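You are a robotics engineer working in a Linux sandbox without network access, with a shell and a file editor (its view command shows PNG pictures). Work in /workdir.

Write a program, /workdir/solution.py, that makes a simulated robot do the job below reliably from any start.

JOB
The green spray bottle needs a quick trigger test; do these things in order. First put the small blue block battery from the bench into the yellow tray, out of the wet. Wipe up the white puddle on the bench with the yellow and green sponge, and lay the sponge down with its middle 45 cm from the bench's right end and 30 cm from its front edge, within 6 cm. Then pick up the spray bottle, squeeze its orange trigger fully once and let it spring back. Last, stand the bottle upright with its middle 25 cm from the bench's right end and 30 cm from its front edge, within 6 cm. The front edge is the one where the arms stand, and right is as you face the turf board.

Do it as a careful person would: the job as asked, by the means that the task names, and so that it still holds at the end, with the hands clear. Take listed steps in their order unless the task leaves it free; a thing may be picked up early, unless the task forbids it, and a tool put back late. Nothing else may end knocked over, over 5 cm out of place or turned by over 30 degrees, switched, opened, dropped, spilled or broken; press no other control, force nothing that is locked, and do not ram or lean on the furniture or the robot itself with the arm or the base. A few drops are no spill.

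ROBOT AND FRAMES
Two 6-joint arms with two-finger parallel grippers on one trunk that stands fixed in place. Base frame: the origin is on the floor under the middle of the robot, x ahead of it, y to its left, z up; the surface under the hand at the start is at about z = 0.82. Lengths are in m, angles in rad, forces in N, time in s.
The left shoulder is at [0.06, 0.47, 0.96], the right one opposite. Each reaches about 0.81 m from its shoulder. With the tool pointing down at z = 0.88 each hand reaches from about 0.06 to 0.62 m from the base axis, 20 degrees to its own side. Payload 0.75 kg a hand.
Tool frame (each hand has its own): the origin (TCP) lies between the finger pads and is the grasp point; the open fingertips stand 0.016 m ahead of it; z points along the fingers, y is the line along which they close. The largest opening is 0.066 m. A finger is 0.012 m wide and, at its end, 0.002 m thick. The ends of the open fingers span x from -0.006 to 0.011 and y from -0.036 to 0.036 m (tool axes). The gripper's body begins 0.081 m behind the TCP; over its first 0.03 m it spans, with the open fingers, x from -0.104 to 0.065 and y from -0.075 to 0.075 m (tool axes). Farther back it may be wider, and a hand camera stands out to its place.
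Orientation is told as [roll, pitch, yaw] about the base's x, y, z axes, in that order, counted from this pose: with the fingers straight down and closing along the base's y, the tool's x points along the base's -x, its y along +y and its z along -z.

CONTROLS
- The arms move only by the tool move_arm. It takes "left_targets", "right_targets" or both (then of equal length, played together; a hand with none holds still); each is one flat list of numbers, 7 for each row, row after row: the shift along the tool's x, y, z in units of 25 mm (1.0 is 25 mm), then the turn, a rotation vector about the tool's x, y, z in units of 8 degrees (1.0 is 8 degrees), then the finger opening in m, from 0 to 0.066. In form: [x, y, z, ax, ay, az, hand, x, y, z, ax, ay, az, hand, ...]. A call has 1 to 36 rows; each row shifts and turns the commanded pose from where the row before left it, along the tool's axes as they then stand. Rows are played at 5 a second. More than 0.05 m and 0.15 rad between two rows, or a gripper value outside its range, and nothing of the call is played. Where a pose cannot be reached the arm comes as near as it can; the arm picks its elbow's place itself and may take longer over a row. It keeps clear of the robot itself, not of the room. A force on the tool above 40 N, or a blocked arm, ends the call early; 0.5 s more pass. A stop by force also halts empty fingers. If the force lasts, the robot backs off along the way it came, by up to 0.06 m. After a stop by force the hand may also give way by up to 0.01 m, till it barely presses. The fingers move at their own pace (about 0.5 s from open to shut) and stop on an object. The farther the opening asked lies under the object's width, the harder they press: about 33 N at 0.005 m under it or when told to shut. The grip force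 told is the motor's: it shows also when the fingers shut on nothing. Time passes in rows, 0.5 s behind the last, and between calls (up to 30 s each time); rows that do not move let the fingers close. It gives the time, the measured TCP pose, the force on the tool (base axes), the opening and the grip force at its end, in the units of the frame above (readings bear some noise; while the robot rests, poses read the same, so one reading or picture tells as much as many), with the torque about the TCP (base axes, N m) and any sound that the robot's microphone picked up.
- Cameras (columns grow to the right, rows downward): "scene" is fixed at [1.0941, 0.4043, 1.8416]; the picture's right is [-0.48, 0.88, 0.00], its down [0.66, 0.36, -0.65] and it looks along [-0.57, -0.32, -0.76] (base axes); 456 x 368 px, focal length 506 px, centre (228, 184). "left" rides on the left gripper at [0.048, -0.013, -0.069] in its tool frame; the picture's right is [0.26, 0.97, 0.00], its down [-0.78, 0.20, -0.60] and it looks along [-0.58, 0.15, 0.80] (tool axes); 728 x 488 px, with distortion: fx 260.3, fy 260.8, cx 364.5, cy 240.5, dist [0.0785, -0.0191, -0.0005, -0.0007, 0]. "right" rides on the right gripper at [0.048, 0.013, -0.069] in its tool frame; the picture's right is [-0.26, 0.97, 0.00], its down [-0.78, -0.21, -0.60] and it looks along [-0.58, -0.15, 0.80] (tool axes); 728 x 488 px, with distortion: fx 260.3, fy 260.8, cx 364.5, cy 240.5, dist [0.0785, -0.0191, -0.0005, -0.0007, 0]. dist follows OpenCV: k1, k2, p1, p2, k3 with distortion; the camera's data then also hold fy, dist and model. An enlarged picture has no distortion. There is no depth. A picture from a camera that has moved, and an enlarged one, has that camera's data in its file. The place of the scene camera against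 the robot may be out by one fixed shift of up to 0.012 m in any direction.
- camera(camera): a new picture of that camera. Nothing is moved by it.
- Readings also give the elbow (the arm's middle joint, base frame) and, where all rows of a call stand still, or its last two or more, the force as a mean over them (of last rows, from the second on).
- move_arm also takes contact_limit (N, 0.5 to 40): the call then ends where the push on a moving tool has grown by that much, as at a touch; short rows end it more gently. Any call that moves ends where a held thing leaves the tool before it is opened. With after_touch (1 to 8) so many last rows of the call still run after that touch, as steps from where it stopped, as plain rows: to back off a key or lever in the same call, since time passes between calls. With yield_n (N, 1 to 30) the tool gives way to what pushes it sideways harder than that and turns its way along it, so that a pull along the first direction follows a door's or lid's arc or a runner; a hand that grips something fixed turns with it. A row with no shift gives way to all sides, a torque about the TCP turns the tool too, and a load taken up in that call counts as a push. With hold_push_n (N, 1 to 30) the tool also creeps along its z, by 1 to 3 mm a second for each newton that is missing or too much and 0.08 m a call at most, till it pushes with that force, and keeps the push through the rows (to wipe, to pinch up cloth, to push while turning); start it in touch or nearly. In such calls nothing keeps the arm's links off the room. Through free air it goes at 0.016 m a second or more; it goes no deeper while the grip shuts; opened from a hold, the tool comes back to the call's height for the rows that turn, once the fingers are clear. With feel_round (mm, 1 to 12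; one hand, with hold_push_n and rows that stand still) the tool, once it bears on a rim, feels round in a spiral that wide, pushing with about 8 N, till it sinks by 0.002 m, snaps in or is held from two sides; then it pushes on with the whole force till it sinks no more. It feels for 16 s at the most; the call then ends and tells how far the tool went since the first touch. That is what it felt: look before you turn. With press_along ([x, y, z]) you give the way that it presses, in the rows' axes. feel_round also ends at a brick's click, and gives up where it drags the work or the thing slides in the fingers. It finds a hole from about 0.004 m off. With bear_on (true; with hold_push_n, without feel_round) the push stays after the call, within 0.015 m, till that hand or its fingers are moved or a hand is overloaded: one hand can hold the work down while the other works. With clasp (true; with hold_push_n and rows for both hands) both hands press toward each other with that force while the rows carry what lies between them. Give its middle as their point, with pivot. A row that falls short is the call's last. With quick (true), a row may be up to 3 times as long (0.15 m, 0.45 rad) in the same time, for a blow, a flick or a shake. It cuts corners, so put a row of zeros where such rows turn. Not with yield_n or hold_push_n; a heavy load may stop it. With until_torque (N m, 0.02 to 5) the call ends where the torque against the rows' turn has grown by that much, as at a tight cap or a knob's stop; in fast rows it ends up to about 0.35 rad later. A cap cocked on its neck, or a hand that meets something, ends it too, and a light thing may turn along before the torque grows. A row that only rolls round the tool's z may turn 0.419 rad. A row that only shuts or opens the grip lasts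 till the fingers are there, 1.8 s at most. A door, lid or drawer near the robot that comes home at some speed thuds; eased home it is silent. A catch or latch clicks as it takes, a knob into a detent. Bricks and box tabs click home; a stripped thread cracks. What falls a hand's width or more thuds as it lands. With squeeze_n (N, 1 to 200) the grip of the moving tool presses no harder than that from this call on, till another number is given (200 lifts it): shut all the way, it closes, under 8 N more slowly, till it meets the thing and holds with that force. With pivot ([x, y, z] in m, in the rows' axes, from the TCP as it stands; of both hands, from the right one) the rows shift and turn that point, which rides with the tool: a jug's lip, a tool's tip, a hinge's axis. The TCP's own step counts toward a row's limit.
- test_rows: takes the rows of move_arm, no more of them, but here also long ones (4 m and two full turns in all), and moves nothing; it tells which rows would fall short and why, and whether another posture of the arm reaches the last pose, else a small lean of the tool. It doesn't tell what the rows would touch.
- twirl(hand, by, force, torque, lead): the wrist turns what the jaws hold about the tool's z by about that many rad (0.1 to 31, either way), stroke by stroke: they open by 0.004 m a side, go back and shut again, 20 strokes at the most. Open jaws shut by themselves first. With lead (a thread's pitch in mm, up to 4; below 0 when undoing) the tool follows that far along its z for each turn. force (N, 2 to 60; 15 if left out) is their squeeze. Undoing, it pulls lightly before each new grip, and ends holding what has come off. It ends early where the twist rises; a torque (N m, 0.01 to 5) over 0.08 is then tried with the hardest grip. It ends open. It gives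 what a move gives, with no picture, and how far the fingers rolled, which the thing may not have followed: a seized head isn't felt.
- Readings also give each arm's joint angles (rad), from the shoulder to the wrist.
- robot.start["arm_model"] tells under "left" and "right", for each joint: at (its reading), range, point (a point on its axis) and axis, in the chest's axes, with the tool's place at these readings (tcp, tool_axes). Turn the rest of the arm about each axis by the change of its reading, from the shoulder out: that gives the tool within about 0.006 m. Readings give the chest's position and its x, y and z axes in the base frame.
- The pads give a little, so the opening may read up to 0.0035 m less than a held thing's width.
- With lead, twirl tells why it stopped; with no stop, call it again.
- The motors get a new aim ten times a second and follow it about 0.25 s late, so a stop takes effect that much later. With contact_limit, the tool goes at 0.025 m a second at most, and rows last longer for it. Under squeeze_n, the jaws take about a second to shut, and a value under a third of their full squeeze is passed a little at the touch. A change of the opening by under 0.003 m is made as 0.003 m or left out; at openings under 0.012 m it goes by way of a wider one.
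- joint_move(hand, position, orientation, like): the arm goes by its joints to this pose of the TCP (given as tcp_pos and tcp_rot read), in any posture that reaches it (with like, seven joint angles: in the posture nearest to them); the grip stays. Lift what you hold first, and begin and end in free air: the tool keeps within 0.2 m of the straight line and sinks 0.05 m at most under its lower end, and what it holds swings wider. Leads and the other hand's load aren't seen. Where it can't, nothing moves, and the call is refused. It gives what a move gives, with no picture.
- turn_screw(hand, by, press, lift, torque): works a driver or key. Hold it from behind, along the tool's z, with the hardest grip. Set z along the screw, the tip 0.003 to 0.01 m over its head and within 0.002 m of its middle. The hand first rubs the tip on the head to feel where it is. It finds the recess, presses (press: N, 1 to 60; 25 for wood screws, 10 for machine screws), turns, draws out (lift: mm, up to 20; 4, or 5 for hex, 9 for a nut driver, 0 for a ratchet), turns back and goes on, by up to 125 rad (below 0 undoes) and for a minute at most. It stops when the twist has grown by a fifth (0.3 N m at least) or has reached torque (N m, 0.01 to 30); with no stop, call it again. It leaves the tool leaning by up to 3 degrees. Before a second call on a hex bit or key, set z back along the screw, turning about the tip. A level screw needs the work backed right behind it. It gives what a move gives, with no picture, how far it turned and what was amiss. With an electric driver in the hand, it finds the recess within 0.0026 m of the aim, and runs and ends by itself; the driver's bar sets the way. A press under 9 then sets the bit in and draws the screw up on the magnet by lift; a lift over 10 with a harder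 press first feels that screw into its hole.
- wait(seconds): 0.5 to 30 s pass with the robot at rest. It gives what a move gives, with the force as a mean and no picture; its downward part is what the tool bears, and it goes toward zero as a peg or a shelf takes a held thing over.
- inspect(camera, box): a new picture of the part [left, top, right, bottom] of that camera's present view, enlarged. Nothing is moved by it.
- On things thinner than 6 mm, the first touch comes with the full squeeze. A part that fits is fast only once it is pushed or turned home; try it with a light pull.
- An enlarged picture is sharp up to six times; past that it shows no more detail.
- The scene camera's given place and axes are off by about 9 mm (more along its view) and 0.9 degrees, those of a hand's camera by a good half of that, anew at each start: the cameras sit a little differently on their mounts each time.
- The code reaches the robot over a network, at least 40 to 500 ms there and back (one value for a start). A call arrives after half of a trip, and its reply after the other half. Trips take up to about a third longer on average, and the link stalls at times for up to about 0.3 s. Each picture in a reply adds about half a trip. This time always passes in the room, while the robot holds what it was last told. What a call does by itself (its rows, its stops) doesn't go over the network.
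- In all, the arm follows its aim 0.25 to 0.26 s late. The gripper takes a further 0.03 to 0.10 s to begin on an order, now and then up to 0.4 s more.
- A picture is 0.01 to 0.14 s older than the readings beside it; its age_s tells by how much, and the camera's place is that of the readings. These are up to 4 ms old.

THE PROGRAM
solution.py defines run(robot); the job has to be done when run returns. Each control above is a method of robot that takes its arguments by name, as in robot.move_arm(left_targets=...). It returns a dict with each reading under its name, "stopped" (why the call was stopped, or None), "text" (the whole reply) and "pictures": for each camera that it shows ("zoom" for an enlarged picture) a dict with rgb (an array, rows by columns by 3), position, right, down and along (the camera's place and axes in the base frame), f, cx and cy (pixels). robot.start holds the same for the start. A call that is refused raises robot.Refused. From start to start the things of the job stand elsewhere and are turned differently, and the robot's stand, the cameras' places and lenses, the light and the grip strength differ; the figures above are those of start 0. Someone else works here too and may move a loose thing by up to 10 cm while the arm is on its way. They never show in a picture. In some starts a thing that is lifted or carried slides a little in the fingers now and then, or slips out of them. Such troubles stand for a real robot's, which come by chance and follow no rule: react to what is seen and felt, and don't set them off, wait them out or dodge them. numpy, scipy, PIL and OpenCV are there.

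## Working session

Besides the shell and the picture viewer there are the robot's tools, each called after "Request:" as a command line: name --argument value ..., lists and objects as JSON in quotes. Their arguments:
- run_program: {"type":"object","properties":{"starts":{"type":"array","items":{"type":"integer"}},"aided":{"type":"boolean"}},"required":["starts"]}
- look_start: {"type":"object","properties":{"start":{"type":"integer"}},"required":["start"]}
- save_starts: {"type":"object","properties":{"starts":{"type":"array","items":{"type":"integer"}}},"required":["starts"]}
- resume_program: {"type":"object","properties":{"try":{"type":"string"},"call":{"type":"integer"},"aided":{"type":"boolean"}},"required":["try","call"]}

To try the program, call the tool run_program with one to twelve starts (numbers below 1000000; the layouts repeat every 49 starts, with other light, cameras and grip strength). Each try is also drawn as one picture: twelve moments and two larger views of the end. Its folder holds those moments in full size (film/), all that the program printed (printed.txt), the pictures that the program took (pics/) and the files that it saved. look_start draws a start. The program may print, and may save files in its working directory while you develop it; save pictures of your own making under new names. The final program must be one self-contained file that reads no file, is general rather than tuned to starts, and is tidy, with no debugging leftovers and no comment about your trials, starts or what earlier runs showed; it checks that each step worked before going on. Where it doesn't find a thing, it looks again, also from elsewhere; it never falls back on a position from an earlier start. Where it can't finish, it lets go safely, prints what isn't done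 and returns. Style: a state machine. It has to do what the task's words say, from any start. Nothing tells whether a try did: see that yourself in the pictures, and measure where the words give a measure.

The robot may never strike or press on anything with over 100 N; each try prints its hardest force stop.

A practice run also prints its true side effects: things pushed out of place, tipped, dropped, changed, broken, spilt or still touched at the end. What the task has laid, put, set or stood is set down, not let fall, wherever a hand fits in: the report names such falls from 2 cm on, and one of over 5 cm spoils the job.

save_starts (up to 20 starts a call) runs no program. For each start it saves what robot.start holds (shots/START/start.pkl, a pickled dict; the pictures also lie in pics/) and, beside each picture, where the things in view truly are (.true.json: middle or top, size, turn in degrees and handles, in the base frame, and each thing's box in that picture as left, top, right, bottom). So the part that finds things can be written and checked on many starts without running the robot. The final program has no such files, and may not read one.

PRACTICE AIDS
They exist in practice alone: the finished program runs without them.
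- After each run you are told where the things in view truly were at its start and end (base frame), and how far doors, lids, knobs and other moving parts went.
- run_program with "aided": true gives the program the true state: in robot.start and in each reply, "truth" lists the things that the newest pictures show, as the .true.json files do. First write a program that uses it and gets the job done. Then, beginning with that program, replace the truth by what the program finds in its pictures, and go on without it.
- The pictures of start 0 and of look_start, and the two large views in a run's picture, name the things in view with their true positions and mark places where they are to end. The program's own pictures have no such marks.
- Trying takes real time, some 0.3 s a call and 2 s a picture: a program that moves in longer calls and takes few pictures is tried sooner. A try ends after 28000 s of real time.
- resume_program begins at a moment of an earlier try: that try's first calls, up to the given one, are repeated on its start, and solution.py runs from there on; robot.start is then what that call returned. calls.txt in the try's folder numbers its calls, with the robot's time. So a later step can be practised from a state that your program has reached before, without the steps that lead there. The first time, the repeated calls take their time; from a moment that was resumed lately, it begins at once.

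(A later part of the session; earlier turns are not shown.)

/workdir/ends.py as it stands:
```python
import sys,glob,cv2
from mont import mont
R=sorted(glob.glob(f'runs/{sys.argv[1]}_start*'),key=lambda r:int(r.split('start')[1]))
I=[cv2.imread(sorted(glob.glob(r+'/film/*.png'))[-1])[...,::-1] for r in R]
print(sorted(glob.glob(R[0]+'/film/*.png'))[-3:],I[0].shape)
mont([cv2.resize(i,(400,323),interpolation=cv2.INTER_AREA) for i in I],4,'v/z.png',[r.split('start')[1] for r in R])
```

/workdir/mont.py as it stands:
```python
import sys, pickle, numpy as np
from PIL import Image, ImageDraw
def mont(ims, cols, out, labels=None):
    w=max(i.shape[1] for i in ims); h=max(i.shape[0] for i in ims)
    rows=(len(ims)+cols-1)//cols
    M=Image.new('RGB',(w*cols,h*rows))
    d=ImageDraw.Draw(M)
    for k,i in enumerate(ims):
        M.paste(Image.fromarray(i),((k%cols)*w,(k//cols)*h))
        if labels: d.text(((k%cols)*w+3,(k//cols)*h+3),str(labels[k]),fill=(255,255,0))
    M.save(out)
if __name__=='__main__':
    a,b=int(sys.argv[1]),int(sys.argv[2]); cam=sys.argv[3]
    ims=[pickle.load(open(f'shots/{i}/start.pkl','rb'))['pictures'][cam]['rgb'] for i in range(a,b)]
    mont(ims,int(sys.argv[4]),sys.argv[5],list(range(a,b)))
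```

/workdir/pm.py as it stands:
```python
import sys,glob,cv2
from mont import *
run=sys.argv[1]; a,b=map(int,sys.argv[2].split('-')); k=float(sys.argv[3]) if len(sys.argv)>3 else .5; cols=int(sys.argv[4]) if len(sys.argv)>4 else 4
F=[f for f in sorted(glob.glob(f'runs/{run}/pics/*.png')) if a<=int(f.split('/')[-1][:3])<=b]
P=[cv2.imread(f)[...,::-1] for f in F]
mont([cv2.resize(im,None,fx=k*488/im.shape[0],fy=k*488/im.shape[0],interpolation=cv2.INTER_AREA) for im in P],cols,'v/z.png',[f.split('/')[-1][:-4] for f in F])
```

View /workdir/v/z.png

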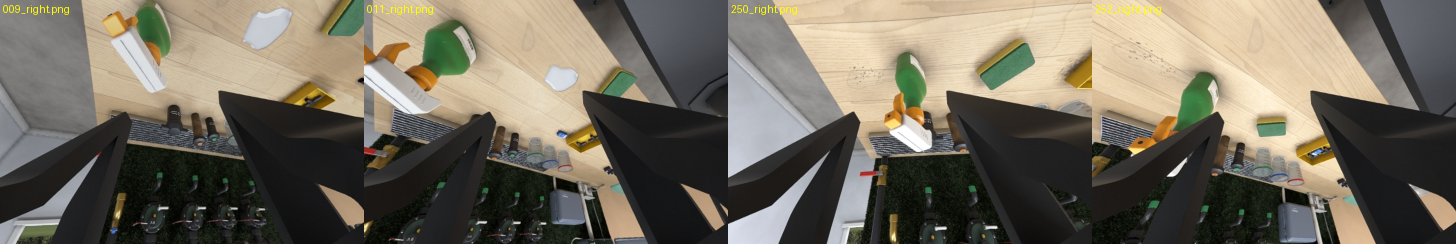

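Request:
run_program --starts '[349,350,351,352,354,355,356,358,359,361,362,364]'

```text
start 349: the program ran to its end; ended at 380 s after 209 calls; force stops 0; side effects: none; picture: runs/060_start349/film.png
truly, at the start (base frame, m): block battery middle [0.585, -0.003, 0.828], turned -122.0 degrees; samples tray middle [0.579, 0.31, 0.84], turned -151.0 degrees; sponge middle [0.364, 0.223, 0.836]; bench top top [0.615, 0.37, 0.82], turned -90.0 degrees; small spray bottle trigger middle [0.343, -0.127, 1.0], turned to -0.0 degrees (shut 0.0, open 20.0); small spray bottle middle [0.374, -0.124, 0.932], turned 5.0 degrees; barbed end stop middle [0.559, 0.265, 0.831], turned -161.0 degrees; barbed tee middle [0.543, 0.316, 0.831], turned -151.0 degrees; pipe offcut middle [0.405, 0.45, 0.828], turned -90.0 degrees; barbed joiner middle [0.621, 0.296, 0.831], turned -143.0 degrees; barbed elbow middle [0.601, 0.348, 0.831], turned -151.0 degrees
truly, at the end (base frame, m): block battery middle [0.586, 0.316, 0.831], turned 89.0 degrees; samples tray middle [0.58, 0.31, 0.84], turned -151.0 degrees; sponge middle [0.541, 0.05, 0.836]; bench top top [0.615, 0.37, 0.82], turned -90.0 degrees; small spray bottle trigger middle [0.568, -0.13, 1.0], turned to -0.0 degrees (shut 0.0, open 20.0); small spray bottle middle [0.542, -0.146, 0.932], turned -149.0 degrees; pipe offcut middle [0.405, 0.45, 0.828], turned -90.0 degrees; barbed tee middle [0.545, 0.316, 0.831], turned -151.0 degrees; barbed end stop middle [0.56, 0.265, 0.831], turned -161.0 degrees; barbed elbow middle [0.602, 0.348, 0.831], turned -151.0 degrees
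truly, parts that move: small spray bottle trigger turns from 0 (shut) to 20 (open) degrees: -0 at the start, -0 to 20 on the way, -0 at the end; sprinkler riser with the brown nozzle slides from 0 (shut) to 80 (open) mm: -0 at the start, -0 to -0 on the way, -0 at the end; sprinkler riser with the green nozzle slides from 0 (shut) to 45 (open) mm: -0 at the start, -0 to -0 on the way, -0 at the end

start 350: the program ran to its end; ended at 357 s after 190 calls; force stops 0; side effects: none; picture: runs/060_start350/film.png
truly, at the start (base frame, m): block battery middle [0.602, -0.022, 0.828], turned 36.0 degrees; samples tray middle [0.589, 0.371, 0.84], turned 49.0 degrees; sponge middle [0.371, 0.198, 0.836]; bench top top [0.665, 0.37, 0.82], turned -90.0 degrees; small spray bottle trigger middle [0.37, -0.22, 1.0], turned to -0.0 degrees (shut 0.0, open 20.0); small spray bottle middle [0.382, -0.192, 0.932], turned 67.0 degrees; barbed elbow middle [0.581, 0.327, 0.831], turned 48.0 degrees; barbed joiner middle [0.545, 0.37, 0.831], turned 57.0 degrees; pipe offcut middle [0.43, 0.45, 0.828], turned -90.0 degrees; filter head middle [0.75, -0.13, 0.917], turned -90.0 degrees; barbed tee middle [0.625, 0.377, 0.831], turned 49.0 degrees; barbed end stop middle [0.593, 0.42, 0.831], turned 39.0 degrees; sprinkler cap with the brown nozzle middle [0.755, -0.035, 0.946], turned -90.0 degrees
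truly, at the end (base frame, m): block battery middle [0.583, 0.362, 0.831], turned 79.0 degrees; samples tray middle [0.59, 0.371, 0.84], turned 49.0 degrees; sponge middle [0.59, 0.051, 0.836]; bench top top [0.665, 0.37, 0.82], turned -90.0 degrees; small spray bottle trigger middle [0.543, -0.186, 1.0], turned to -0.0 degrees (shut 0.0, open 20.0); small spray bottle middle [0.569, -0.171, 0.932], turned 30.0 degrees; pipe offcut middle [0.43, 0.45, 0.828], turned -90.0 degrees; barbed joiner middle [0.541, 0.368, 0.831], turned 48.0 degrees; measuring jug middle [0.41, 0.685, 0.892], turned -90.0 degrees; barbed elbow middle [0.582, 0.328, 0.831], turned 49.0 degrees; barbed end stop middle [0.593, 0.42, 0.831], turned 39.0 degrees
truly, parts that move: small spray bottle trigger turns from 0 (shut) to 20 (open) degrees: -0 at the start, -0 to 20 on the way, -0 at the end; sprinkler riser with the brown nozzle slides from 0 (shut) to 80 (open) mm: -0 at the start, -0 to -0 on the way, -0 at the end; sprinkler riser with the green nozzle slides from 0 (shut) to 45 (open) mm: -0 at the start, -0 to -0 on the way, -0 at the end
pick_sponge: a finger has come down on the sponge

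start 351: the program ran to its end; ended at 253 s after 158 calls; force stops 0; side effects: none; picture: runs/060_start351/film.png
truly, at the start (base frame, m): block battery middle [0.454, 0.185, 0.828], turned -30.0 degrees; samples tray middle [0.437, 0.318, 0.84], turned -175.0 degrees; sponge middle [0.339, 0.115, 0.836]; bench top top [0.565, 0.37, 0.82], turned -90.0 degrees; small spray bottle trigger middle [0.286, -0.261, 1.0], turned to -0.0 degrees (shut 0.0, open 20.0); small spray bottle middle [0.258, -0.25, 0.932], turned 159.0 degrees; barbed end stop middle [0.401, 0.285, 0.831], turned 175.0 degrees; barbed joiner middle [0.47, 0.289, 0.831], turned -167.0 degrees; barbed tee middle [0.407, 0.338, 0.831], turned -175.0 degrees; barbed elbow middle [0.473, 0.344, 0.831], turned -175.0 degrees; pipe offcut middle [0.362, 0.45, 0.828], turned -90.0 degrees; filter head middle [0.682, -0.13, 0.917], turned -90.0 degrees; sprinkler cap with the brown nozzle middle [0.687, -0.035, 0.946], turned -90.0 degrees; filter bowl middle [0.682, -0.13, 0.861], turned -90.0 degrees; sprinkler riser with the brown nozzle middle [0.687, -0.035, 0.9], slid to -0.0 (shut 0.0, open 0.08); tall pop-up sprinkler middle [0.687, -0.035, 0.88], turned -90.0 degrees
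truly, at the end (base frame, m): block battery middle [0.445, 0.32, 0.831], turned 110.0 degrees; samples tray middle [0.438, 0.317, 0.84], turned -175.0 degrees; sponge middle [0.494, 0.053, 0.836]; bench top top [0.565, 0.37, 0.82], turned -90.0 degrees; small spray bottle trigger middle [0.523, -0.138, 1.0], turned to -0.0 degrees (shut 0.0, open 20.0); small spray bottle middle [0.496, -0.153, 0.932], turned -152.0 degrees; pipe offcut middle [0.362, 0.45, 0.828], turned -90.0 degrees; barbed tee middle [0.408, 0.337, 0.831], turned -175.0 degrees; barbed end stop middle [0.402, 0.284, 0.831], turned 175.0 degrees; barbed elbow middle [0.474, 0.343, 0.831], turned -175.0 degrees; barbed joiner middle [0.471, 0.288, 0.831], turned -167.0 degrees; measuring jug middle [0.31, 0.685, 0.892], turned -90.0 degrees
truly, parts that move: small spray bottle trigger turns from 0 (shut) to 20 (open) degrees: -0 at the start, -0 to 20 on the way, -0 at the end; sprinkler riser with the brown nozzle slides from 0 (shut) to 80 (open) mm: -0 at the start, -0 to -0 on the way, -0 at the end; sprinkler riser with the green nozzle slides from 0 (shut) to 45 (open) mm: -0 at the start, -0 to -0 on the way, -0 at the end

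start 352: the program ran to its end; ended at 292 s after 180 calls; force stops 0; side effects: none; picture: runs/060_start352/film.png
truly, at the start (base frame, m): block battery middle [0.493, 0.141, 0.828], turned 177.0 degrees; samples tray middle [0.546, 0.303, 0.84], turned -170.0 degrees; sponge middle [0.368, 0.266, 0.836]; bench top top [0.615, 0.42, 0.82], turned -90.0 degrees; small spray bottle trigger middle [0.355, -0.156, 1.0], turned to -0.0 degrees (shut 0.0, open 20.0); small spray bottle middle [0.35, -0.125, 0.932], turned 98.0 degrees; barbed end stop middle [0.513, 0.267, 0.831], turned 180.0 degrees; barbed tee middle [0.515, 0.321, 0.831], turned -170.0 degrees; barbed joiner middle [0.581, 0.277, 0.831], turned -162.0 degrees; barbed elbow middle [0.579, 0.332, 0.831], turned -170.0 degrees; pipe offcut middle [0.414, 0.5, 0.828], turned -90.0 degrees
truly, at the end (base frame, m): block battery middle [0.556, 0.305, 0.831], turned -34.0 degrees; samples tray middle [0.548, 0.303, 0.84], turned -170.0 degrees; sponge middle [0.539, 0.092, 0.836]; bench top top [0.615, 0.42, 0.82], turned -90.0 degrees; small spray bottle trigger middle [0.564, -0.082, 1.0], turned to -0.0 degrees (shut 0.0, open 20.0); small spray bottle middle [0.542, -0.104, 0.933], turned -134.0 degrees; barbed tee middle [0.517, 0.32, 0.831], turned -170.0 degrees; barbed end stop middle [0.515, 0.267, 0.831], turned 180.0 degrees; barbed elbow middle [0.582, 0.332, 0.831], turned -170.0 degrees; barbed joiner middle [0.583, 0.276, 0.831], turned -162.0 degrees
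truly, parts that move: small spray bottle trigger turns from 0 (shut) to 20 (open) degrees: -0 at the start, -0 to 20 on the way, -0 at the end; sprinkler riser with the green nozzle slides from 0 (shut) to 45 (open) mm: -0 at the start, -0 to -0 on the way, -0 at the end; sprinkler riser with the brown nozzle slides from 0 (shut) to 80 (open) mm: -0 at the start, -0 to -0 on the way, -0 at the end; drip line bleed lever turns from 0 (shut) to 90 (open) degrees: 0 at the start, 0 to 0 on the way, 0 at the end; blue tap lever turns from 0 (shut) to 90 (open) degrees: 0 at the start, 0 to 0 on the way, 0 at the end

start 354: the program ran to its end; ended at 436 s after 251 calls; force stops 0; side effects: none; picture: runs/060_start354/film.png
truly, at the start (base frame, m): block battery middle [0.61, 0.119, 0.828], turned -144.0 degrees; samples tray middle [0.557, 0.285, 0.84], turned -40.0 degrees; sponge middle [0.283, 0.164, 0.836]; bench top top [0.615, 0.37, 0.82], turned -90.0 degrees; small spray bottle trigger middle [0.29, -0.117, 1.0], turned to -0.0 degrees (shut 0.0, open 20.0); small spray bottle middle [0.288, -0.086, 0.932], turned 93.0 degrees; barbed elbow middle [0.513, 0.292, 0.831], turned -40.0 degrees; barbed tee middle [0.564, 0.249, 0.831], turned -40.0 degrees; pipe offcut middle [0.393, 0.45, 0.828], turned -90.0 degrees; barbed joiner middle [0.554, 0.329, 0.831], turned -32.0 degrees; barbed end stop middle [0.606, 0.283, 0.831], turned -50.0 degrees
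truly, at the end (base frame, m): block battery middle [0.558, 0.293, 0.831], turned -97.0 degrees; samples tray middle [0.56, 0.284, 0.84], turned -40.0 degrees; sponge middle [0.549, 0.066, 0.836]; bench top top [0.615, 0.37, 0.82], turned -90.0 degrees; small spray bottle trigger middle [0.479, -0.181, 1.0], turned to -0.0 degrees (shut 0.0, open 20.0); small spray bottle middle [0.506, -0.166, 0.932], turned 29.0 degrees; pipe offcut middle [0.393, 0.45, 0.828], turned -90.0 degrees; barbed elbow middle [0.516, 0.291, 0.831], turned -40.0 degrees; measuring jug middle [0.36, 0.685, 0.892], turned -90.0 degrees; barbed joiner middle [0.557, 0.328, 0.831], turned -32.0 degrees; barbed tee middle [0.567, 0.249, 0.831], turned -40.0 degrees; barbed end stop middle [0.609, 0.282, 0.831], turned -50.0 degrees
truly, parts that move: small spray bottle trigger turns from 0 (shut) to 20 (open) degrees: -0 at the start, -0 to 20 on the way, -0 at the end; sprinkler riser with the brown nozzle slides from 0 (shut) to 80 (open) mm: -0 at the start, -0 to -0 on the way, -0 at the end; sprinkler riser with the green nozzle slides from 0 (shut) to 45 (open) mm: -0 at the start, -0 to -0 on the way, -0 at the end; blue tap lever turns from 0 (shut) to 90 (open) degrees: 0 at the start, 0 to 0 on the way, 0 at the end
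wipe: the sponge has left the fingers
pick_sponge: a finger has come down on the sponge

start 355: the program ran to its end; ended at 259 s after 159 calls; force stops 0; side effects: none; picture: runs/060_start355/film.png
truly, at the start (base frame, m): block battery middle [0.552, 0.005, 0.828], turned 11.0 degrees; samples tray middle [0.465, 0.371, 0.84], turned 12.0 degrees; sponge middle [0.372, 0.214, 0.836]; small spray bottle trigger middle [0.271, -0.042, 1.0], turned to -0.0 degrees (shut 0.0, open 20.0); small spray bottle middle [0.282, -0.07, 0.932], turned -69.0 degrees; barbed elbow middle [0.433, 0.341, 0.831], turned 12.0 degrees; barbed joiner middle [0.429, 0.396, 0.831], turned 20.0 degrees; barbed tee middle [0.497, 0.354, 0.831], turned 12.0 degrees; barbed end stop middle [0.497, 0.408, 0.831], turned 2.0 degrees; sprinkler cap with the brown nozzle middle [0.682, 0.015, 0.946], turned -90.0 degrees; filter head middle [0.677, -0.08, 0.917], turned -90.0 degrees; pipe offcut middle [0.357, 0.5, 0.828], turned -90.0 degrees
truly, at the end (base frame, m): block battery middle [0.461, 0.367, 0.831], turned 12.0 degrees; samples tray middle [0.466, 0.37, 0.84], turned 12.0 degrees; sponge middle [0.484, 0.091, 0.836]; bench top top [0.565, 0.42, 0.82], turned -90.0 degrees; small spray bottle trigger middle [0.515, -0.078, 1.0], turned to -0.0 degrees (shut 0.0, open 20.0); small spray bottle middle [0.493, -0.099, 0.932], turned -135.0 degrees; pipe offcut middle [0.357, 0.5, 0.828], turned -90.0 degrees; barbed joiner middle [0.43, 0.395, 0.831], turned 20.0 degrees; barbed elbow middle [0.434, 0.339, 0.831], turned 12.0 degrees; barbed end stop middle [0.498, 0.407, 0.831], turned 2.0 degrees; barbed tee middle [0.498, 0.353, 0.831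], turned 12.0 degrees
truly, parts that move: small spray bottle trigger turns from 0 (shut) to 20 (open) degrees: -0 at the start, -0 to 20 on the way, -0 at the end; sprinkler riser with the brown nozzle slides from 0 (shut) to 80 (open) mm: -0 at the start, -0 to -0 on the way, -0 at the end; blue tap lever turns from 0 (shut) to 90 (open) degrees: 0 at the start, 0 to 0 on the way, 0 at the end; sprinkler riser with the green nozzle slides from 0 (shut) to 45 (open) mm: -0 at the start, -0 to -0 on the way, -0 at the end

start 356: the program ran to its end; ended at 325 s after 200 calls; force stops 0; side effects: none; picture: runs/060_start356/film.png
truly, at the start (base frame, m): block battery middle [0.597, -0.063, 0.828], turned 52.0 degrees; samples tray middle [0.507, 0.232, 0.84], turned 178.0 degrees; sponge middle [0.293, 0.121, 0.836]; bench top top [0.615, 0.27, 0.82], turned -90.0 degrees; small spray bottle trigger middle [0.362, -0.186, 1.001], turned to -0.0 degrees (shut 0.0, open 20.0); small spray bottle middle [0.374, -0.214, 0.933], turned -61.0 degrees; barbed end stop middle [0.467, 0.204, 0.831], turned 168.0 degrees; filter head middle [0.7, -0.23, 0.917], turned -90.0 degrees; sprinkler cap with the brown nozzle middle [0.705, -0.135, 0.946], turned -90.0 degrees; filter bowl middle [0.7, -0.23, 0.861], turned -90.0 degrees; sprinkler riser with the brown nozzle middle [0.705, -0.135, 0.9], slid to -0.0 (shut 0.0, open 0.08); barbed tee middle [0.48, 0.256, 0.831], turned 178.0 degrees; tall pop-up sprinkler middle [0.705, -0.135, 0.88], turned -90.0 degrees; barbed joiner middle [0.536, 0.199, 0.831], turned -174.0 degrees; pipe offcut middle [0.38, 0.35, 0.828], turned -90.0 degrees; sprinkler cap with the green nozzle middle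 [0.71, -0.065, 0.911], turned -90.0 degrees
truly, at the end (base frame, m): block battery middle [0.522, 0.235, 0.831], turned 28.0 degrees; samples tray middle [0.509, 0.231, 0.84], turned 178.0 degrees; sponge middle [0.533, -0.033, 0.836]; bench top top [0.615, 0.27, 0.82], turned -90.0 degrees; small spray bottle trigger middle [0.569, -0.241, 1.0], turned to -0.0 degrees (shut 0.0, open 20.0); small spray bottle middle [0.542, -0.256, 0.932], turned -150.0 degrees; pipe offcut middle [0.38, 0.35, 0.828], turned -90.0 degrees; barbed tee middle [0.481, 0.255, 0.831], turned 179.0 degrees; barbed end stop middle [0.469, 0.202, 0.831], turned 168.0 degrees; barbed elbow middle [0.547, 0.253, 0.831], turned 178.0 degrees; barbed joiner middle [0.538, 0.198, 0.831], turned -174.0 degrees; insulating tape middle [0.545, 0.585, 0.829], turned -90.0 degrees
truly, parts that move: small spray bottle trigger turns from 0 (shut) to 20 (open) degrees: -0 at the start, -0 to 20 on the way, -0 at the end; sprinkler riser with the brown nozzle slides from 0 (shut) to 80 (open) mm: -0 at the start, -0 to -0 on the way, -0 at the end; sprinkler riser with the green nozzle slides from 0 (shut) to 45 (open) mm: -0 at the start, -0 to -0 on the way, -0 at the end

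start 358: the program ran to its end; ended at 303 s after 189 calls; force stops 0; side effects: none; picture: runs/060_start358/film.png
truly, at the start (base frame, m): block battery middle [0.491, 0.142, 0.828], turned 107.0 degrees; samples tray middle [0.565, 0.272, 0.84], turned 0.0 degrees; sponge middle [0.321, 0.173, 0.836]; bench top top [0.615, 0.37, 0.82], turned -90.0 degrees; small spray bottle trigger middle [0.418, -0.169, 1.0], turned to -0.0 degrees (shut 0.0, open 20.0); small spray bottle middle [0.436, -0.194, 0.932], turned -54.0 degrees; barbed elbow middle [0.527, 0.249, 0.831], turned 0.0 degrees; barbed joiner middle [0.535, 0.304, 0.831], turned 8.0 degrees; barbed tee middle [0.593, 0.249, 0.831], turned 0.0 degrees; barbed end stop middle [0.604, 0.302, 0.831], turned -10.0 degrees; filter head middle [0.717, -0.13, 0.917], turned -90.0 degrees; pipe offcut middle [0.397, 0.45, 0.828], turned -90.0 degrees; sprinkler cap with the brown nozzle middle [0.722, -0.035, 0.946], turned -90.0 degrees; catch cup middle [0.712, 0.14, 0.868], turned -90.0 degrees; sprinkler riser with the brown nozzle middle [0.722, -0.035, 0.9], slid to -0.0 (shut 0.0, open 0.08); sprinkler cap with the green nozzle middle [0.727, 0.035, 0.911], turned -90.0 degrees
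truly, at the end (base frame, m): block battery middle [0.564, 0.276, 0.84], turned -2.0 degrees; samples tray middle [0.571, 0.268, 0.84], turned 2.0 degrees; sponge middle [0.536, 0.042, 0.836]; bench top top [0.615, 0.37, 0.82], turned -90.0 degrees; small spray bottle trigger middle [0.564, -0.124, 1.0], turned to -0.0 degrees (shut 0.0, open 20.0); small spray bottle middle [0.538, -0.141, 0.932], turned -148.0 degrees; pipe offcut middle [0.397, 0.45, 0.828], turned -90.0 degrees; barbed joiner middle [0.54, 0.301, 0.831], turned 18.0 degrees; barbed elbow middle [0.567, 0.238, 0.831], turned -32.0 degrees
truly, parts that move: small spray bottle trigger turns from 0 (shut) to 20 (open) degrees: -0 at the start, -0 to 20 on the way, -0 at the end; sprinkler riser with the brown nozzle slides from 0 (shut) to 80 (open) mm: -0 at the start, -0 to -0 on the way, -0 at the end; sprinkler riser with the green nozzle slides from 0 (shut) to 45 (open) mm: -0 at the start, -0 to -0 on the way, -0 at the end; drip line bleed lever turns from 0 (shut) to 90 (open) degrees: 0 at the start, 0 to 0 on the way, 0 at the end
stow_battery: the left arm stopped in row 10 (left hand): the held thing left the tool; the commanded pose is now the measured one

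start 359: the program ran to its end; ended at 262 s after 163 calls; force stops 0; side effects: none; picture: runs/060_start359/film.png
truly, at the start (base frame, m): block battery middle [0.517, 0.109, 0.828], turned -7.0 degrees; samples tray middle [0.591, 0.239, 0.84], turned 101.0 degrees; sponge middle [0.3, 0.199, 0.836]; bench top top [0.615, 0.37, 0.82], turned -90.0 degrees; small spray bottle trigger middle [0.327, -0.179, 1.0], turned to -0.0 degrees (shut 0.0, open 20.0); small spray bottle middle [0.331, -0.21, 0.932], turned -83.0 degrees; barbed joiner middle [0.565, 0.204, 0.831], turned 109.0 degrees; barbed end stop middle [0.555, 0.272, 0.831], turned 91.0 degrees; pipe offcut middle [0.413, 0.45, 0.828], turned -90.0 degrees; barbed elbow middle [0.621, 0.206, 0.831], turned 101.0 degrees; filter head middle [0.733, -0.13, 0.917], turned -90.0 degrees; barbed tee middle [0.608, 0.271, 0.831], turned 101.0 degrees; sprinkler cap with the brown nozzle middle [0.738, -0.035, 0.946], turned -90.0 degrees; filter bowl middle [0.733, -0.13, 0.861], turned -90.0 degrees; sprinkler riser with the brown nozzle middle [0.738, -0.035, 0.9], slid to -0.0 (shut 0.0, open 0.08); tall pop-up sprinkler middle [0.738, -0.035, 0.88], turned -90.0 degrees
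truly, at the end (base frame, m): block battery middle [0.594, 0.228, 0.831], turned 116.0 degrees; samples tray middle [0.591, 0.238, 0.84], turned 101.0 degrees; sponge middle [0.541, 0.043, 0.836]; bench top top [0.615, 0.37, 0.82], turned -90.0 degrees; small spray bottle trigger middle [0.571, -0.131, 1.0], turned to -0.0 degrees (shut 0.0, open 20.0); small spray bottle middle [0.545, -0.146, 0.932], turned -149.0 degrees; pipe offcut middle [0.413, 0.45, 0.828], turned -90.0 degrees; barbed end stop middle [0.555, 0.271, 0.831], turned 91.0 degrees
truly, parts that move: small spray bottle trigger turns from 0 (shut) to 20 (open) degrees: -0 at the start, -0 to 20 on the way, -0 at the end; sprinkler riser with the brown nozzle slides from 0 (shut) to 80 (open) mm: -0 at the start, -0 to -0 on the way, -0 at the end; sprinkler riser with the green nozzle slides from 0 (shut) to 45 (open) mm: -0 at the start, -0 to -0 on the way, -0 at the end; drip line bleed lever turns from 0 (shut) to 90 (open) degrees: 0 at the start, 0 to 0 on the way, 0 at the end; blue tap lever turns from 0 (shut) to 90 (open) degrees: 0 at the start, 0 to 0 on the way, 0 at the end; drip line diaphragm stem slides from 0 (shut) to 6 (open) mm: -0 at the start, -0 to -0 on the way, -0 at the end; station five bleed lever turns from 0 (shut) to 90 (open) degrees: 0 at the start, 0 to 0 on the way, 0 at the end; station five diaphragm stem slides from 0 (shut) to 6 (open) mm: -0 at the start, -0 to -0 on the way, -0 at the end

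start 361: the program ran to its end; ended at 281 s after 166 calls; force stops 0; side effects: none; picture: runs/060_start361/film.png
truly, at the start (base frame, m): block battery middle [0.531, -0.01, 0.828], turned -83.0 degrees; samples tray middle [0.484, 0.313, 0.84], turned 149.0 degrees; sponge middle [0.299, 0.123, 0.836]; bench top top [0.565, 0.37, 0.82], turned -90.0 degrees; small spray bottle trigger middle [0.258, -0.108, 1.0], turned to -0.0 degrees (shut 0.0, open 20.0); small spray bottle middle [0.249, -0.138, 0.932], turned -107.0 degrees; barbed end stop middle [0.435, 0.308, 0.831], turned 139.0 degrees; barbed joiner middle [0.493, 0.27, 0.831], turned 157.0 degrees; barbed tee middle [0.472, 0.347, 0.831], turned 149.0 degrees; barbed elbow middle [0.528, 0.313, 0.831], turned 148.0 degrees; filter head middle [0.683, -0.13, 0.917], turned -90.0 degrees; sprinkler cap with the brown nozzle middle [0.688, -0.035, 0.946], turned -90.0 degrees; catch cup middle [0.678, 0.14, 0.868], turned -90.0 degrees; sprinkler cap with the green nozzle middle [0.693, 0.035, 0.911], turned -90.0 degrees; sprinkler riser with the brown nozzle middle [0.688, -0.035, 0.9], slid to -0.0 (shut 0.0, open 0.08); filter bowl middle [0.683, -0.13, 0.861], turned -90.0 degrees
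truly, at the end (base frame, m): block battery middle [0.499, 0.309, 0.831], turned -105.0 degrees; samples tray middle [0.49, 0.311, 0.84], turned 149.0 degrees; sponge middle [0.498, 0.053, 0.836]; bench top top [0.565, 0.37, 0.82], turned -90.0 degrees; small spray bottle trigger middle [0.524, -0.138, 1.0], turned to -0.0 degrees (shut 0.0, open 20.0); small spray bottle middle [0.498, -0.154, 0.932], turned -150.0 degrees; pipe offcut middle [0.363, 0.45, 0.828], turned -90.0 degrees; barbed end stop middle [0.441, 0.306, 0.831], turned 139.0 degrees; barbed tee middle [0.478, 0.345, 0.831], turned 149.0 degrees; barbed joiner middle [0.499, 0.268, 0.831], turned 157.0 degrees; barbed elbow middle [0.534, 0.311, 0.831], turned 149.0 degrees
truly, parts that move: small spray bottle trigger turns from 0 (shut) to 20 (open) degrees: -0 at the start, -0 to 20 on the way, -0 at the end; sprinkler riser with the brown nozzle slides from 0 (shut) to 80 (open) mm: -0 at the start, -0 to -0 on the way, -0 at the end; sprinkler riser with the green nozzle slides from 0 (shut) to 45 (open) mm: -0 at the start, -0 to -0 on the way, -0 at the end

start 362: the program ran to its end; ended at 290 s after 162 calls; force stops 0; side effects: none; picture: runs/060_start362/film.png
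truly, at the start (base frame, m): block battery middle [0.612, 0.096, 0.828], turned -100.0 degrees; samples tray middle [0.544, 0.301, 0.84], turned -157.0 degrees; sponge middle [0.352, 0.251, 0.836]; bench top top [0.615, 0.37, 0.82], turned -90.0 degrees; small spray bottle trigger middle [0.316, -0.164, 1.0], turned to -0.0 degrees (shut 0.0, open 20.0); small spray bottle middle [0.334, -0.188, 0.932], turned -53.0 degrees; barbed end stop middle [0.52, 0.259, 0.831], turned -167.0 degrees; barbed tee middle [0.509, 0.311, 0.831], turned -157.0 degrees; barbed joiner middle [0.584, 0.283, 0.831], turned -149.0 degrees; barbed elbow middle [0.57, 0.337, 0.831], turned -157.0 degrees; pipe offcut middle [0.409, 0.45, 0.828], turned -90.0 degrees; sprinkler cap with the brown nozzle middle [0.734, -0.035, 0.946], turned -90.0 degrees; filter head middle [0.729, -0.13, 0.917], turned -90.0 degrees; sprinkler riser with the brown nozzle middle [0.734, -0.035, 0.9], slid to -0.0 (shut 0.0, open 0.08); catch cup middle [0.724, 0.14, 0.868], turned -90.0 degrees; sprinkler cap with the green nozzle middle [0.739, 0.035, 0.911], turned -90.0 degrees
truly, at the end (base frame, m): block battery middle [0.557, 0.3, 0.831], turned -65.0 degrees; samples tray middle [0.546, 0.3, 0.84], turned -157.0 degrees; sponge middle [0.547, 0.049, 0.836]; bench top top [0.615, 0.37, 0.82], turned -90.0 degrees; small spray bottle trigger middle [0.563, -0.143, 1.0], turned to -0.0 degrees (shut 0.0, open 20.0); small spray bottle middle [0.536, -0.158, 0.932], turned -151.0 degrees; pipe offcut middle [0.409, 0.45, 0.828], turned -90.0 degrees; barbed tee middle [0.511, 0.31, 0.831], turned -157.0 degrees; barbed end stop middle [0.522, 0.258, 0.831], turned -167.0 degrees; barbed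 elbow middle [0.572, 0.336, 0.831], turned -157.0 degrees; barbed joiner middle [0.586, 0.283, 0.831], turned -149.0 degrees
truly, parts that move: small spray bottle trigger turns from 0 (shut) to 20 (open) degrees: -0 at the start, -0 to 20 on the way, -0 at the end; sprinkler riser with the brown nozzle slides from 0 (shut) to 80 (open) mm: -0 at the start, -0 to -0 on the way, -0 at the end; sprinkler riser with the green nozzle slides from 0 (shut) to 45 (open) mm: -0 at the start, -0 to -0 on the way, -0 at the end; blue tap lever turns from 0 (shut) to 90 (open) degrees: 0 at the start, 0 to 0 on the way, 0 at the end

start 364: the program ran to its end; ended at 291 s after 183 calls; force stops 0; side effects: none; picture: runs/060_start364/film.png
truly, at the start (base frame, m): block battery middle [0.618, 0.178, 0.828], turned 91.0 degrees; samples tray middle [0.643, 0.385, 0.84], turned 80.0 degrees; sponge middle [0.365, 0.175, 0.836]; bench top top [0.665, 0.42, 0.82], turned -90.0 degrees; small spray bottle trigger middle [0.439, -0.12, 1.0], turned to -0.0 degrees (shut 0.0, open 20.0); small spray bottle middle [0.408, -0.115, 0.932], turned 172.0 degrees
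truly, at the end (base frame, m): block battery middle [0.643, 0.378, 0.831], turned 81.0 degrees; samples tray middle [0.646, 0.384, 0.84], turned 80.0 degrees; sponge middle [0.599, 0.105, 0.836]; bench top top [0.665, 0.42, 0.82], turned -90.0 degrees; small spray bottle trigger middle [0.61, -0.099, 1.0], turned to -0.0 degrees (shut 0.0, open 20.0); small spray bottle middle [0.584, -0.115, 0.932], turned -149.0 degrees; pipe offcut middle [0.466, 0.5, 0.828], turned -90.0 degrees; barbed joiner middle [0.609, 0.36, 0.831], turned 88.0 degrees
truly, parts that move: small spray bottle trigger turns from 0 (shut) to 20 (open) degrees: -0 at the start, -0 to 20 on the way, -0 at the end; station one bleed lever turns from 0 (shut) to 90 (open) degrees: 0 at the start, 0 to 0 on the way, 0 at the end; sprinkler riser with the green nozzle slides from 0 (shut) to 45 (open) mm: -0 at the start, -0 to -0 on the way, -0 at the end; sprinkler riser with the brown nozzle slides from 0 (shut) to 80 (open) mm: -0 at the start, -0 to -0 on the way, -0 at the end; drip line bleed lever turns from 0 (shut) to 90 (open) degrees: 0 at the start, 0 to 0 on the way, 0 at the end; blue tap lever turns from 0 (shut) to 90 (open) degrees: 0 at the start, 0 to 0 on the way, 0 at the end
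```

```bash
cd /workdir && cat runs/060_start358/calls.txt | sed -n 15,85p | tr '\n' ';'; echo; ls runs/060_start358/pics | grep png | head -50 | tr '\n' ' '; python3 pm.py 060_start358 28-82 .42 5
```

```text
15 25.2 s move_arm;16 25.3 s camera;17 30.1 s move_arm;18 30.2 s camera;19 32.9 s move_arm;20 33.0 s camera;21 35.5 s move_arm;22 36.7 s move_arm;23 38.1 s move_arm;24 39.9 s move_arm;25 40.0 s camera;26 43.3 s move_arm;27 44.9 s move_arm;28 46.9 s move_arm;29 49.5 s move_arm;30 50.3 s joint_move;31 51.1 s joint_move;32 52.8 s move_arm;33 52.8 s camera;34 56.1 s move_arm;35 56.1 s camera;36 59.6 s move_arm;37 59.7 s camera;38 63.1 s move_arm;39 65.3 s move_arm;40 65.4 s camera;41 68.4 s move_arm;42 68.5 s camera;43 70.7 s move_arm;44 70.8 s camera;45 72.3 s move_arm;46 72.4 s camera;47 73.7 s move_arm;48 73.8 s camera;49 78.4 s move_arm;50 78.5 s camera;51 80.7 s move_arm;52 80.7 s camera;53 82.7 s move_arm;54 84.1 s move_arm;55 85.5 s move_arm;56 87.3 s move_arm;57 87.3 s camera;58 90.6 s move_arm;59 90.6 s camera;60 92.8 s move_arm;61 92.9 s camera;62 94.8 s move_arm;63 94.9 s camera;64 96.8 s move_arm;65 98.0 s move_arm;66 99.4 s move_arm;67 101.2 s move_arm;68 102.0 s move_arm;69 103.6 s move_arm;70 105.4 s move_arm;71 107.6 s move_arm;72 110.4 s move_arm;73 110.5 s camera;74 113.5 s move_arm;75 116.3 s move_arm;76 116.4 s camera;77 117.9 s move_arm;78 118.0 s camera;79 121.7 s move_arm;80 125.1 s move_arm;81 125.2 s camera;82 127.4 s move_arm;83 127.5 s camera;84 129.2 s move_arm;85 129.3 s camera;
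000_left.png 000_right.png 000_scene.png 006_right.png 009_right.png 011_right.png 015_left.png 018_left.png 020_left.png 023_left.png 025_left.png 031_left.png 041_right.png 044_right.png 046_right.png 050_left.png 053_left.png 055_left.png 057_left.png 060_left.png 062_left.png 065_left.png 071_left.png 073_left.png 076_left.png 078_left.png 091_left.png 095_right.png 097_right.png 101_left.png 103_left.png 105_left.png 111_left.png 143_right.png 158_left.png 162_right.png 164_right.png 170_right.png 173_right.png 177_left.png 179_left.png 181_left.png 184_left.png 197_right.png 201_right.png 210_right.png 213_right.png 215_right.png 217_right.png 220_left.png 
```

View /workdir/v/z.png

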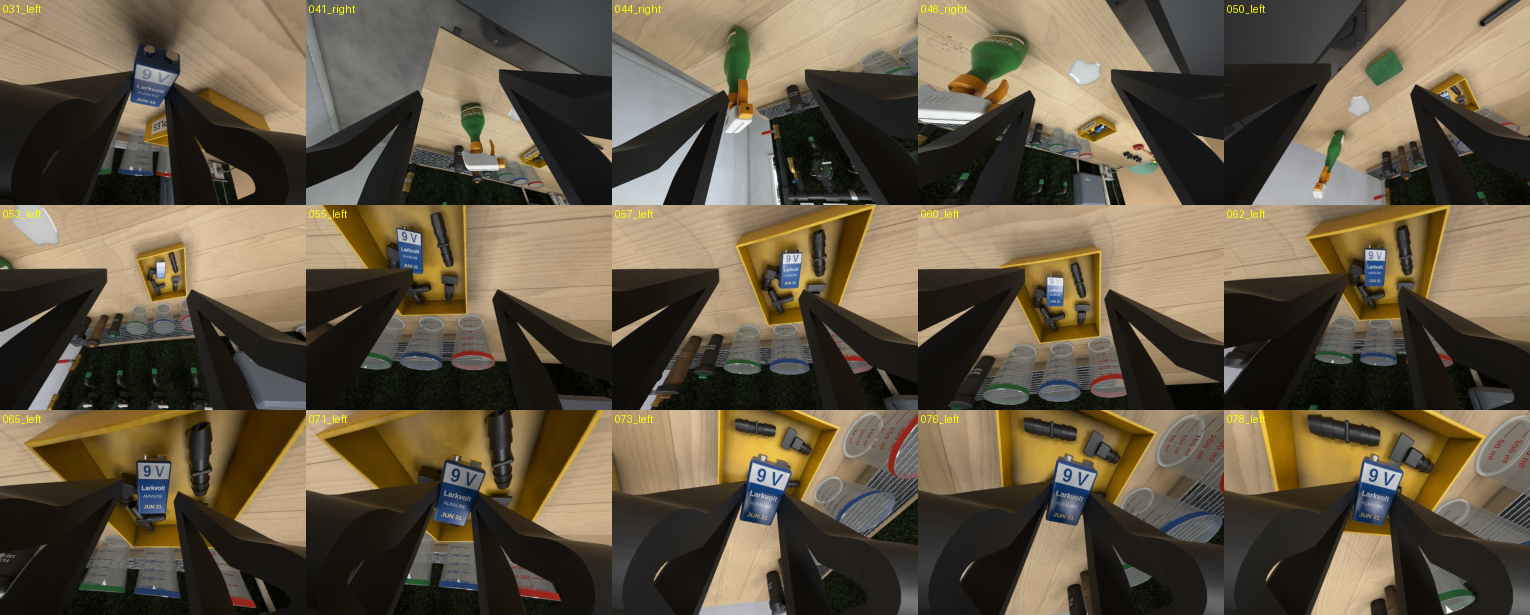

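```bash
cd /workdir && python3 ends.py 060 >/dev/null && python3 - <<'EOF'
import numpy as np, cv2
im=cv2.imread('v/z.png'); cv2.imwrite('v/z.png',cv2.resize(im,None,fx=.8,fy=.8,interpolation=cv2.INTER_AREA))
D={349:((.615,.37),(.541,.05),(.542,-.146)),350:((.665,.37),(.59,.051),(.569,-.171)),351:((.565,.37),(.494,.053),(.496,-.153)),
352:((.615,.42),(.539,.092),(.542,-.104)),354:((.615,.37),(.549,.066),(.506,-.166)),355:((.565,.42),(.484,.091),(.493,-.099)),
356:((.615,.27),(.533,-.033),(.542,-.256)),358:((.615,.37),(.536,.042),(.538,-.141)),359:((.615,.37),(.541,.043),(.545,-.146)),
361:((.565,.37),(.498,.053),(.498,-.154)),362:((.615,.37),(.547,.049),(.536,-.158)),364:((.665,.42),(.599,.105),(.584,-.115))}
for s,(b,sp,bo) in D.items():
    o=np.array(b)-[.375,.77]; print(s,round(100*np.linalg.norm(sp-o-[.3,.45]),1),round(100*np.linalg.norm(bo-o-[.3,.25]),1),end=' | ')
EOF
echo; sed -n 1,28p solution.py; grep -n -i "trial\|practice\|debug\|truth\|open(\|pickle\|TODO" solution.py
```

```text
349 0.1 0.4 | 350 0.1 3.0 | 351 0.5 0.7 | 352 0.8 0.4 | 354 1.8 3.8 | 355 1.1 0.3 | 356 1.8 0.6 | 358 0.9 0.9 | 359 0.7 0.6 | 361 0.9 0.9 | 362 0.7 0.9 | 364 1.0 1.6 | 
"""Trigger test of a spray bottle, done by two arms that find everything with their hand cameras.

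The battery goes into the tray, the puddle is wiped up and the sponge laid in its place; then one hand holds
the bottle while the other squeezes its trigger, and the bottle is stood in its place. The steps are the states
of Job. After a setback the hands are freed and the bench is looked over anew.
"""
from collections import Counter, namedtuple
from contextlib import suppress
from functools import partial
from itertools import product

import cv2
import numpy as np
from scipy.spatial import KDTree
from scipy.spatial.transform import Rotation

BENCH_Z = 0.82
UP = np.array([0.0, 0.0, 1.0])
TOOL_DOWN = np.diag([-1.0, 1.0, -1.0])
OPEN = 0.066


class Setback(Exception):
    """A step did not go as planned."""


# ---------------------------------------------------------------- geometry
```

View /workdir/v/z.png

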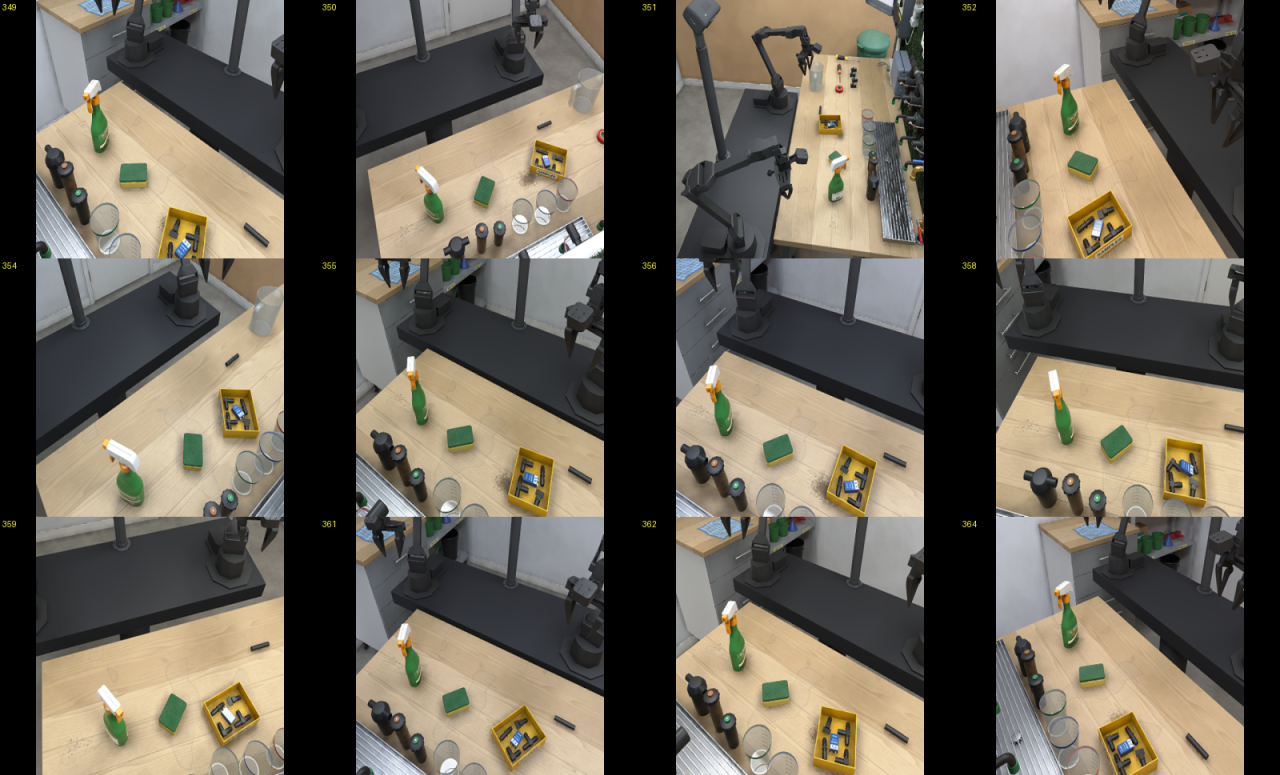

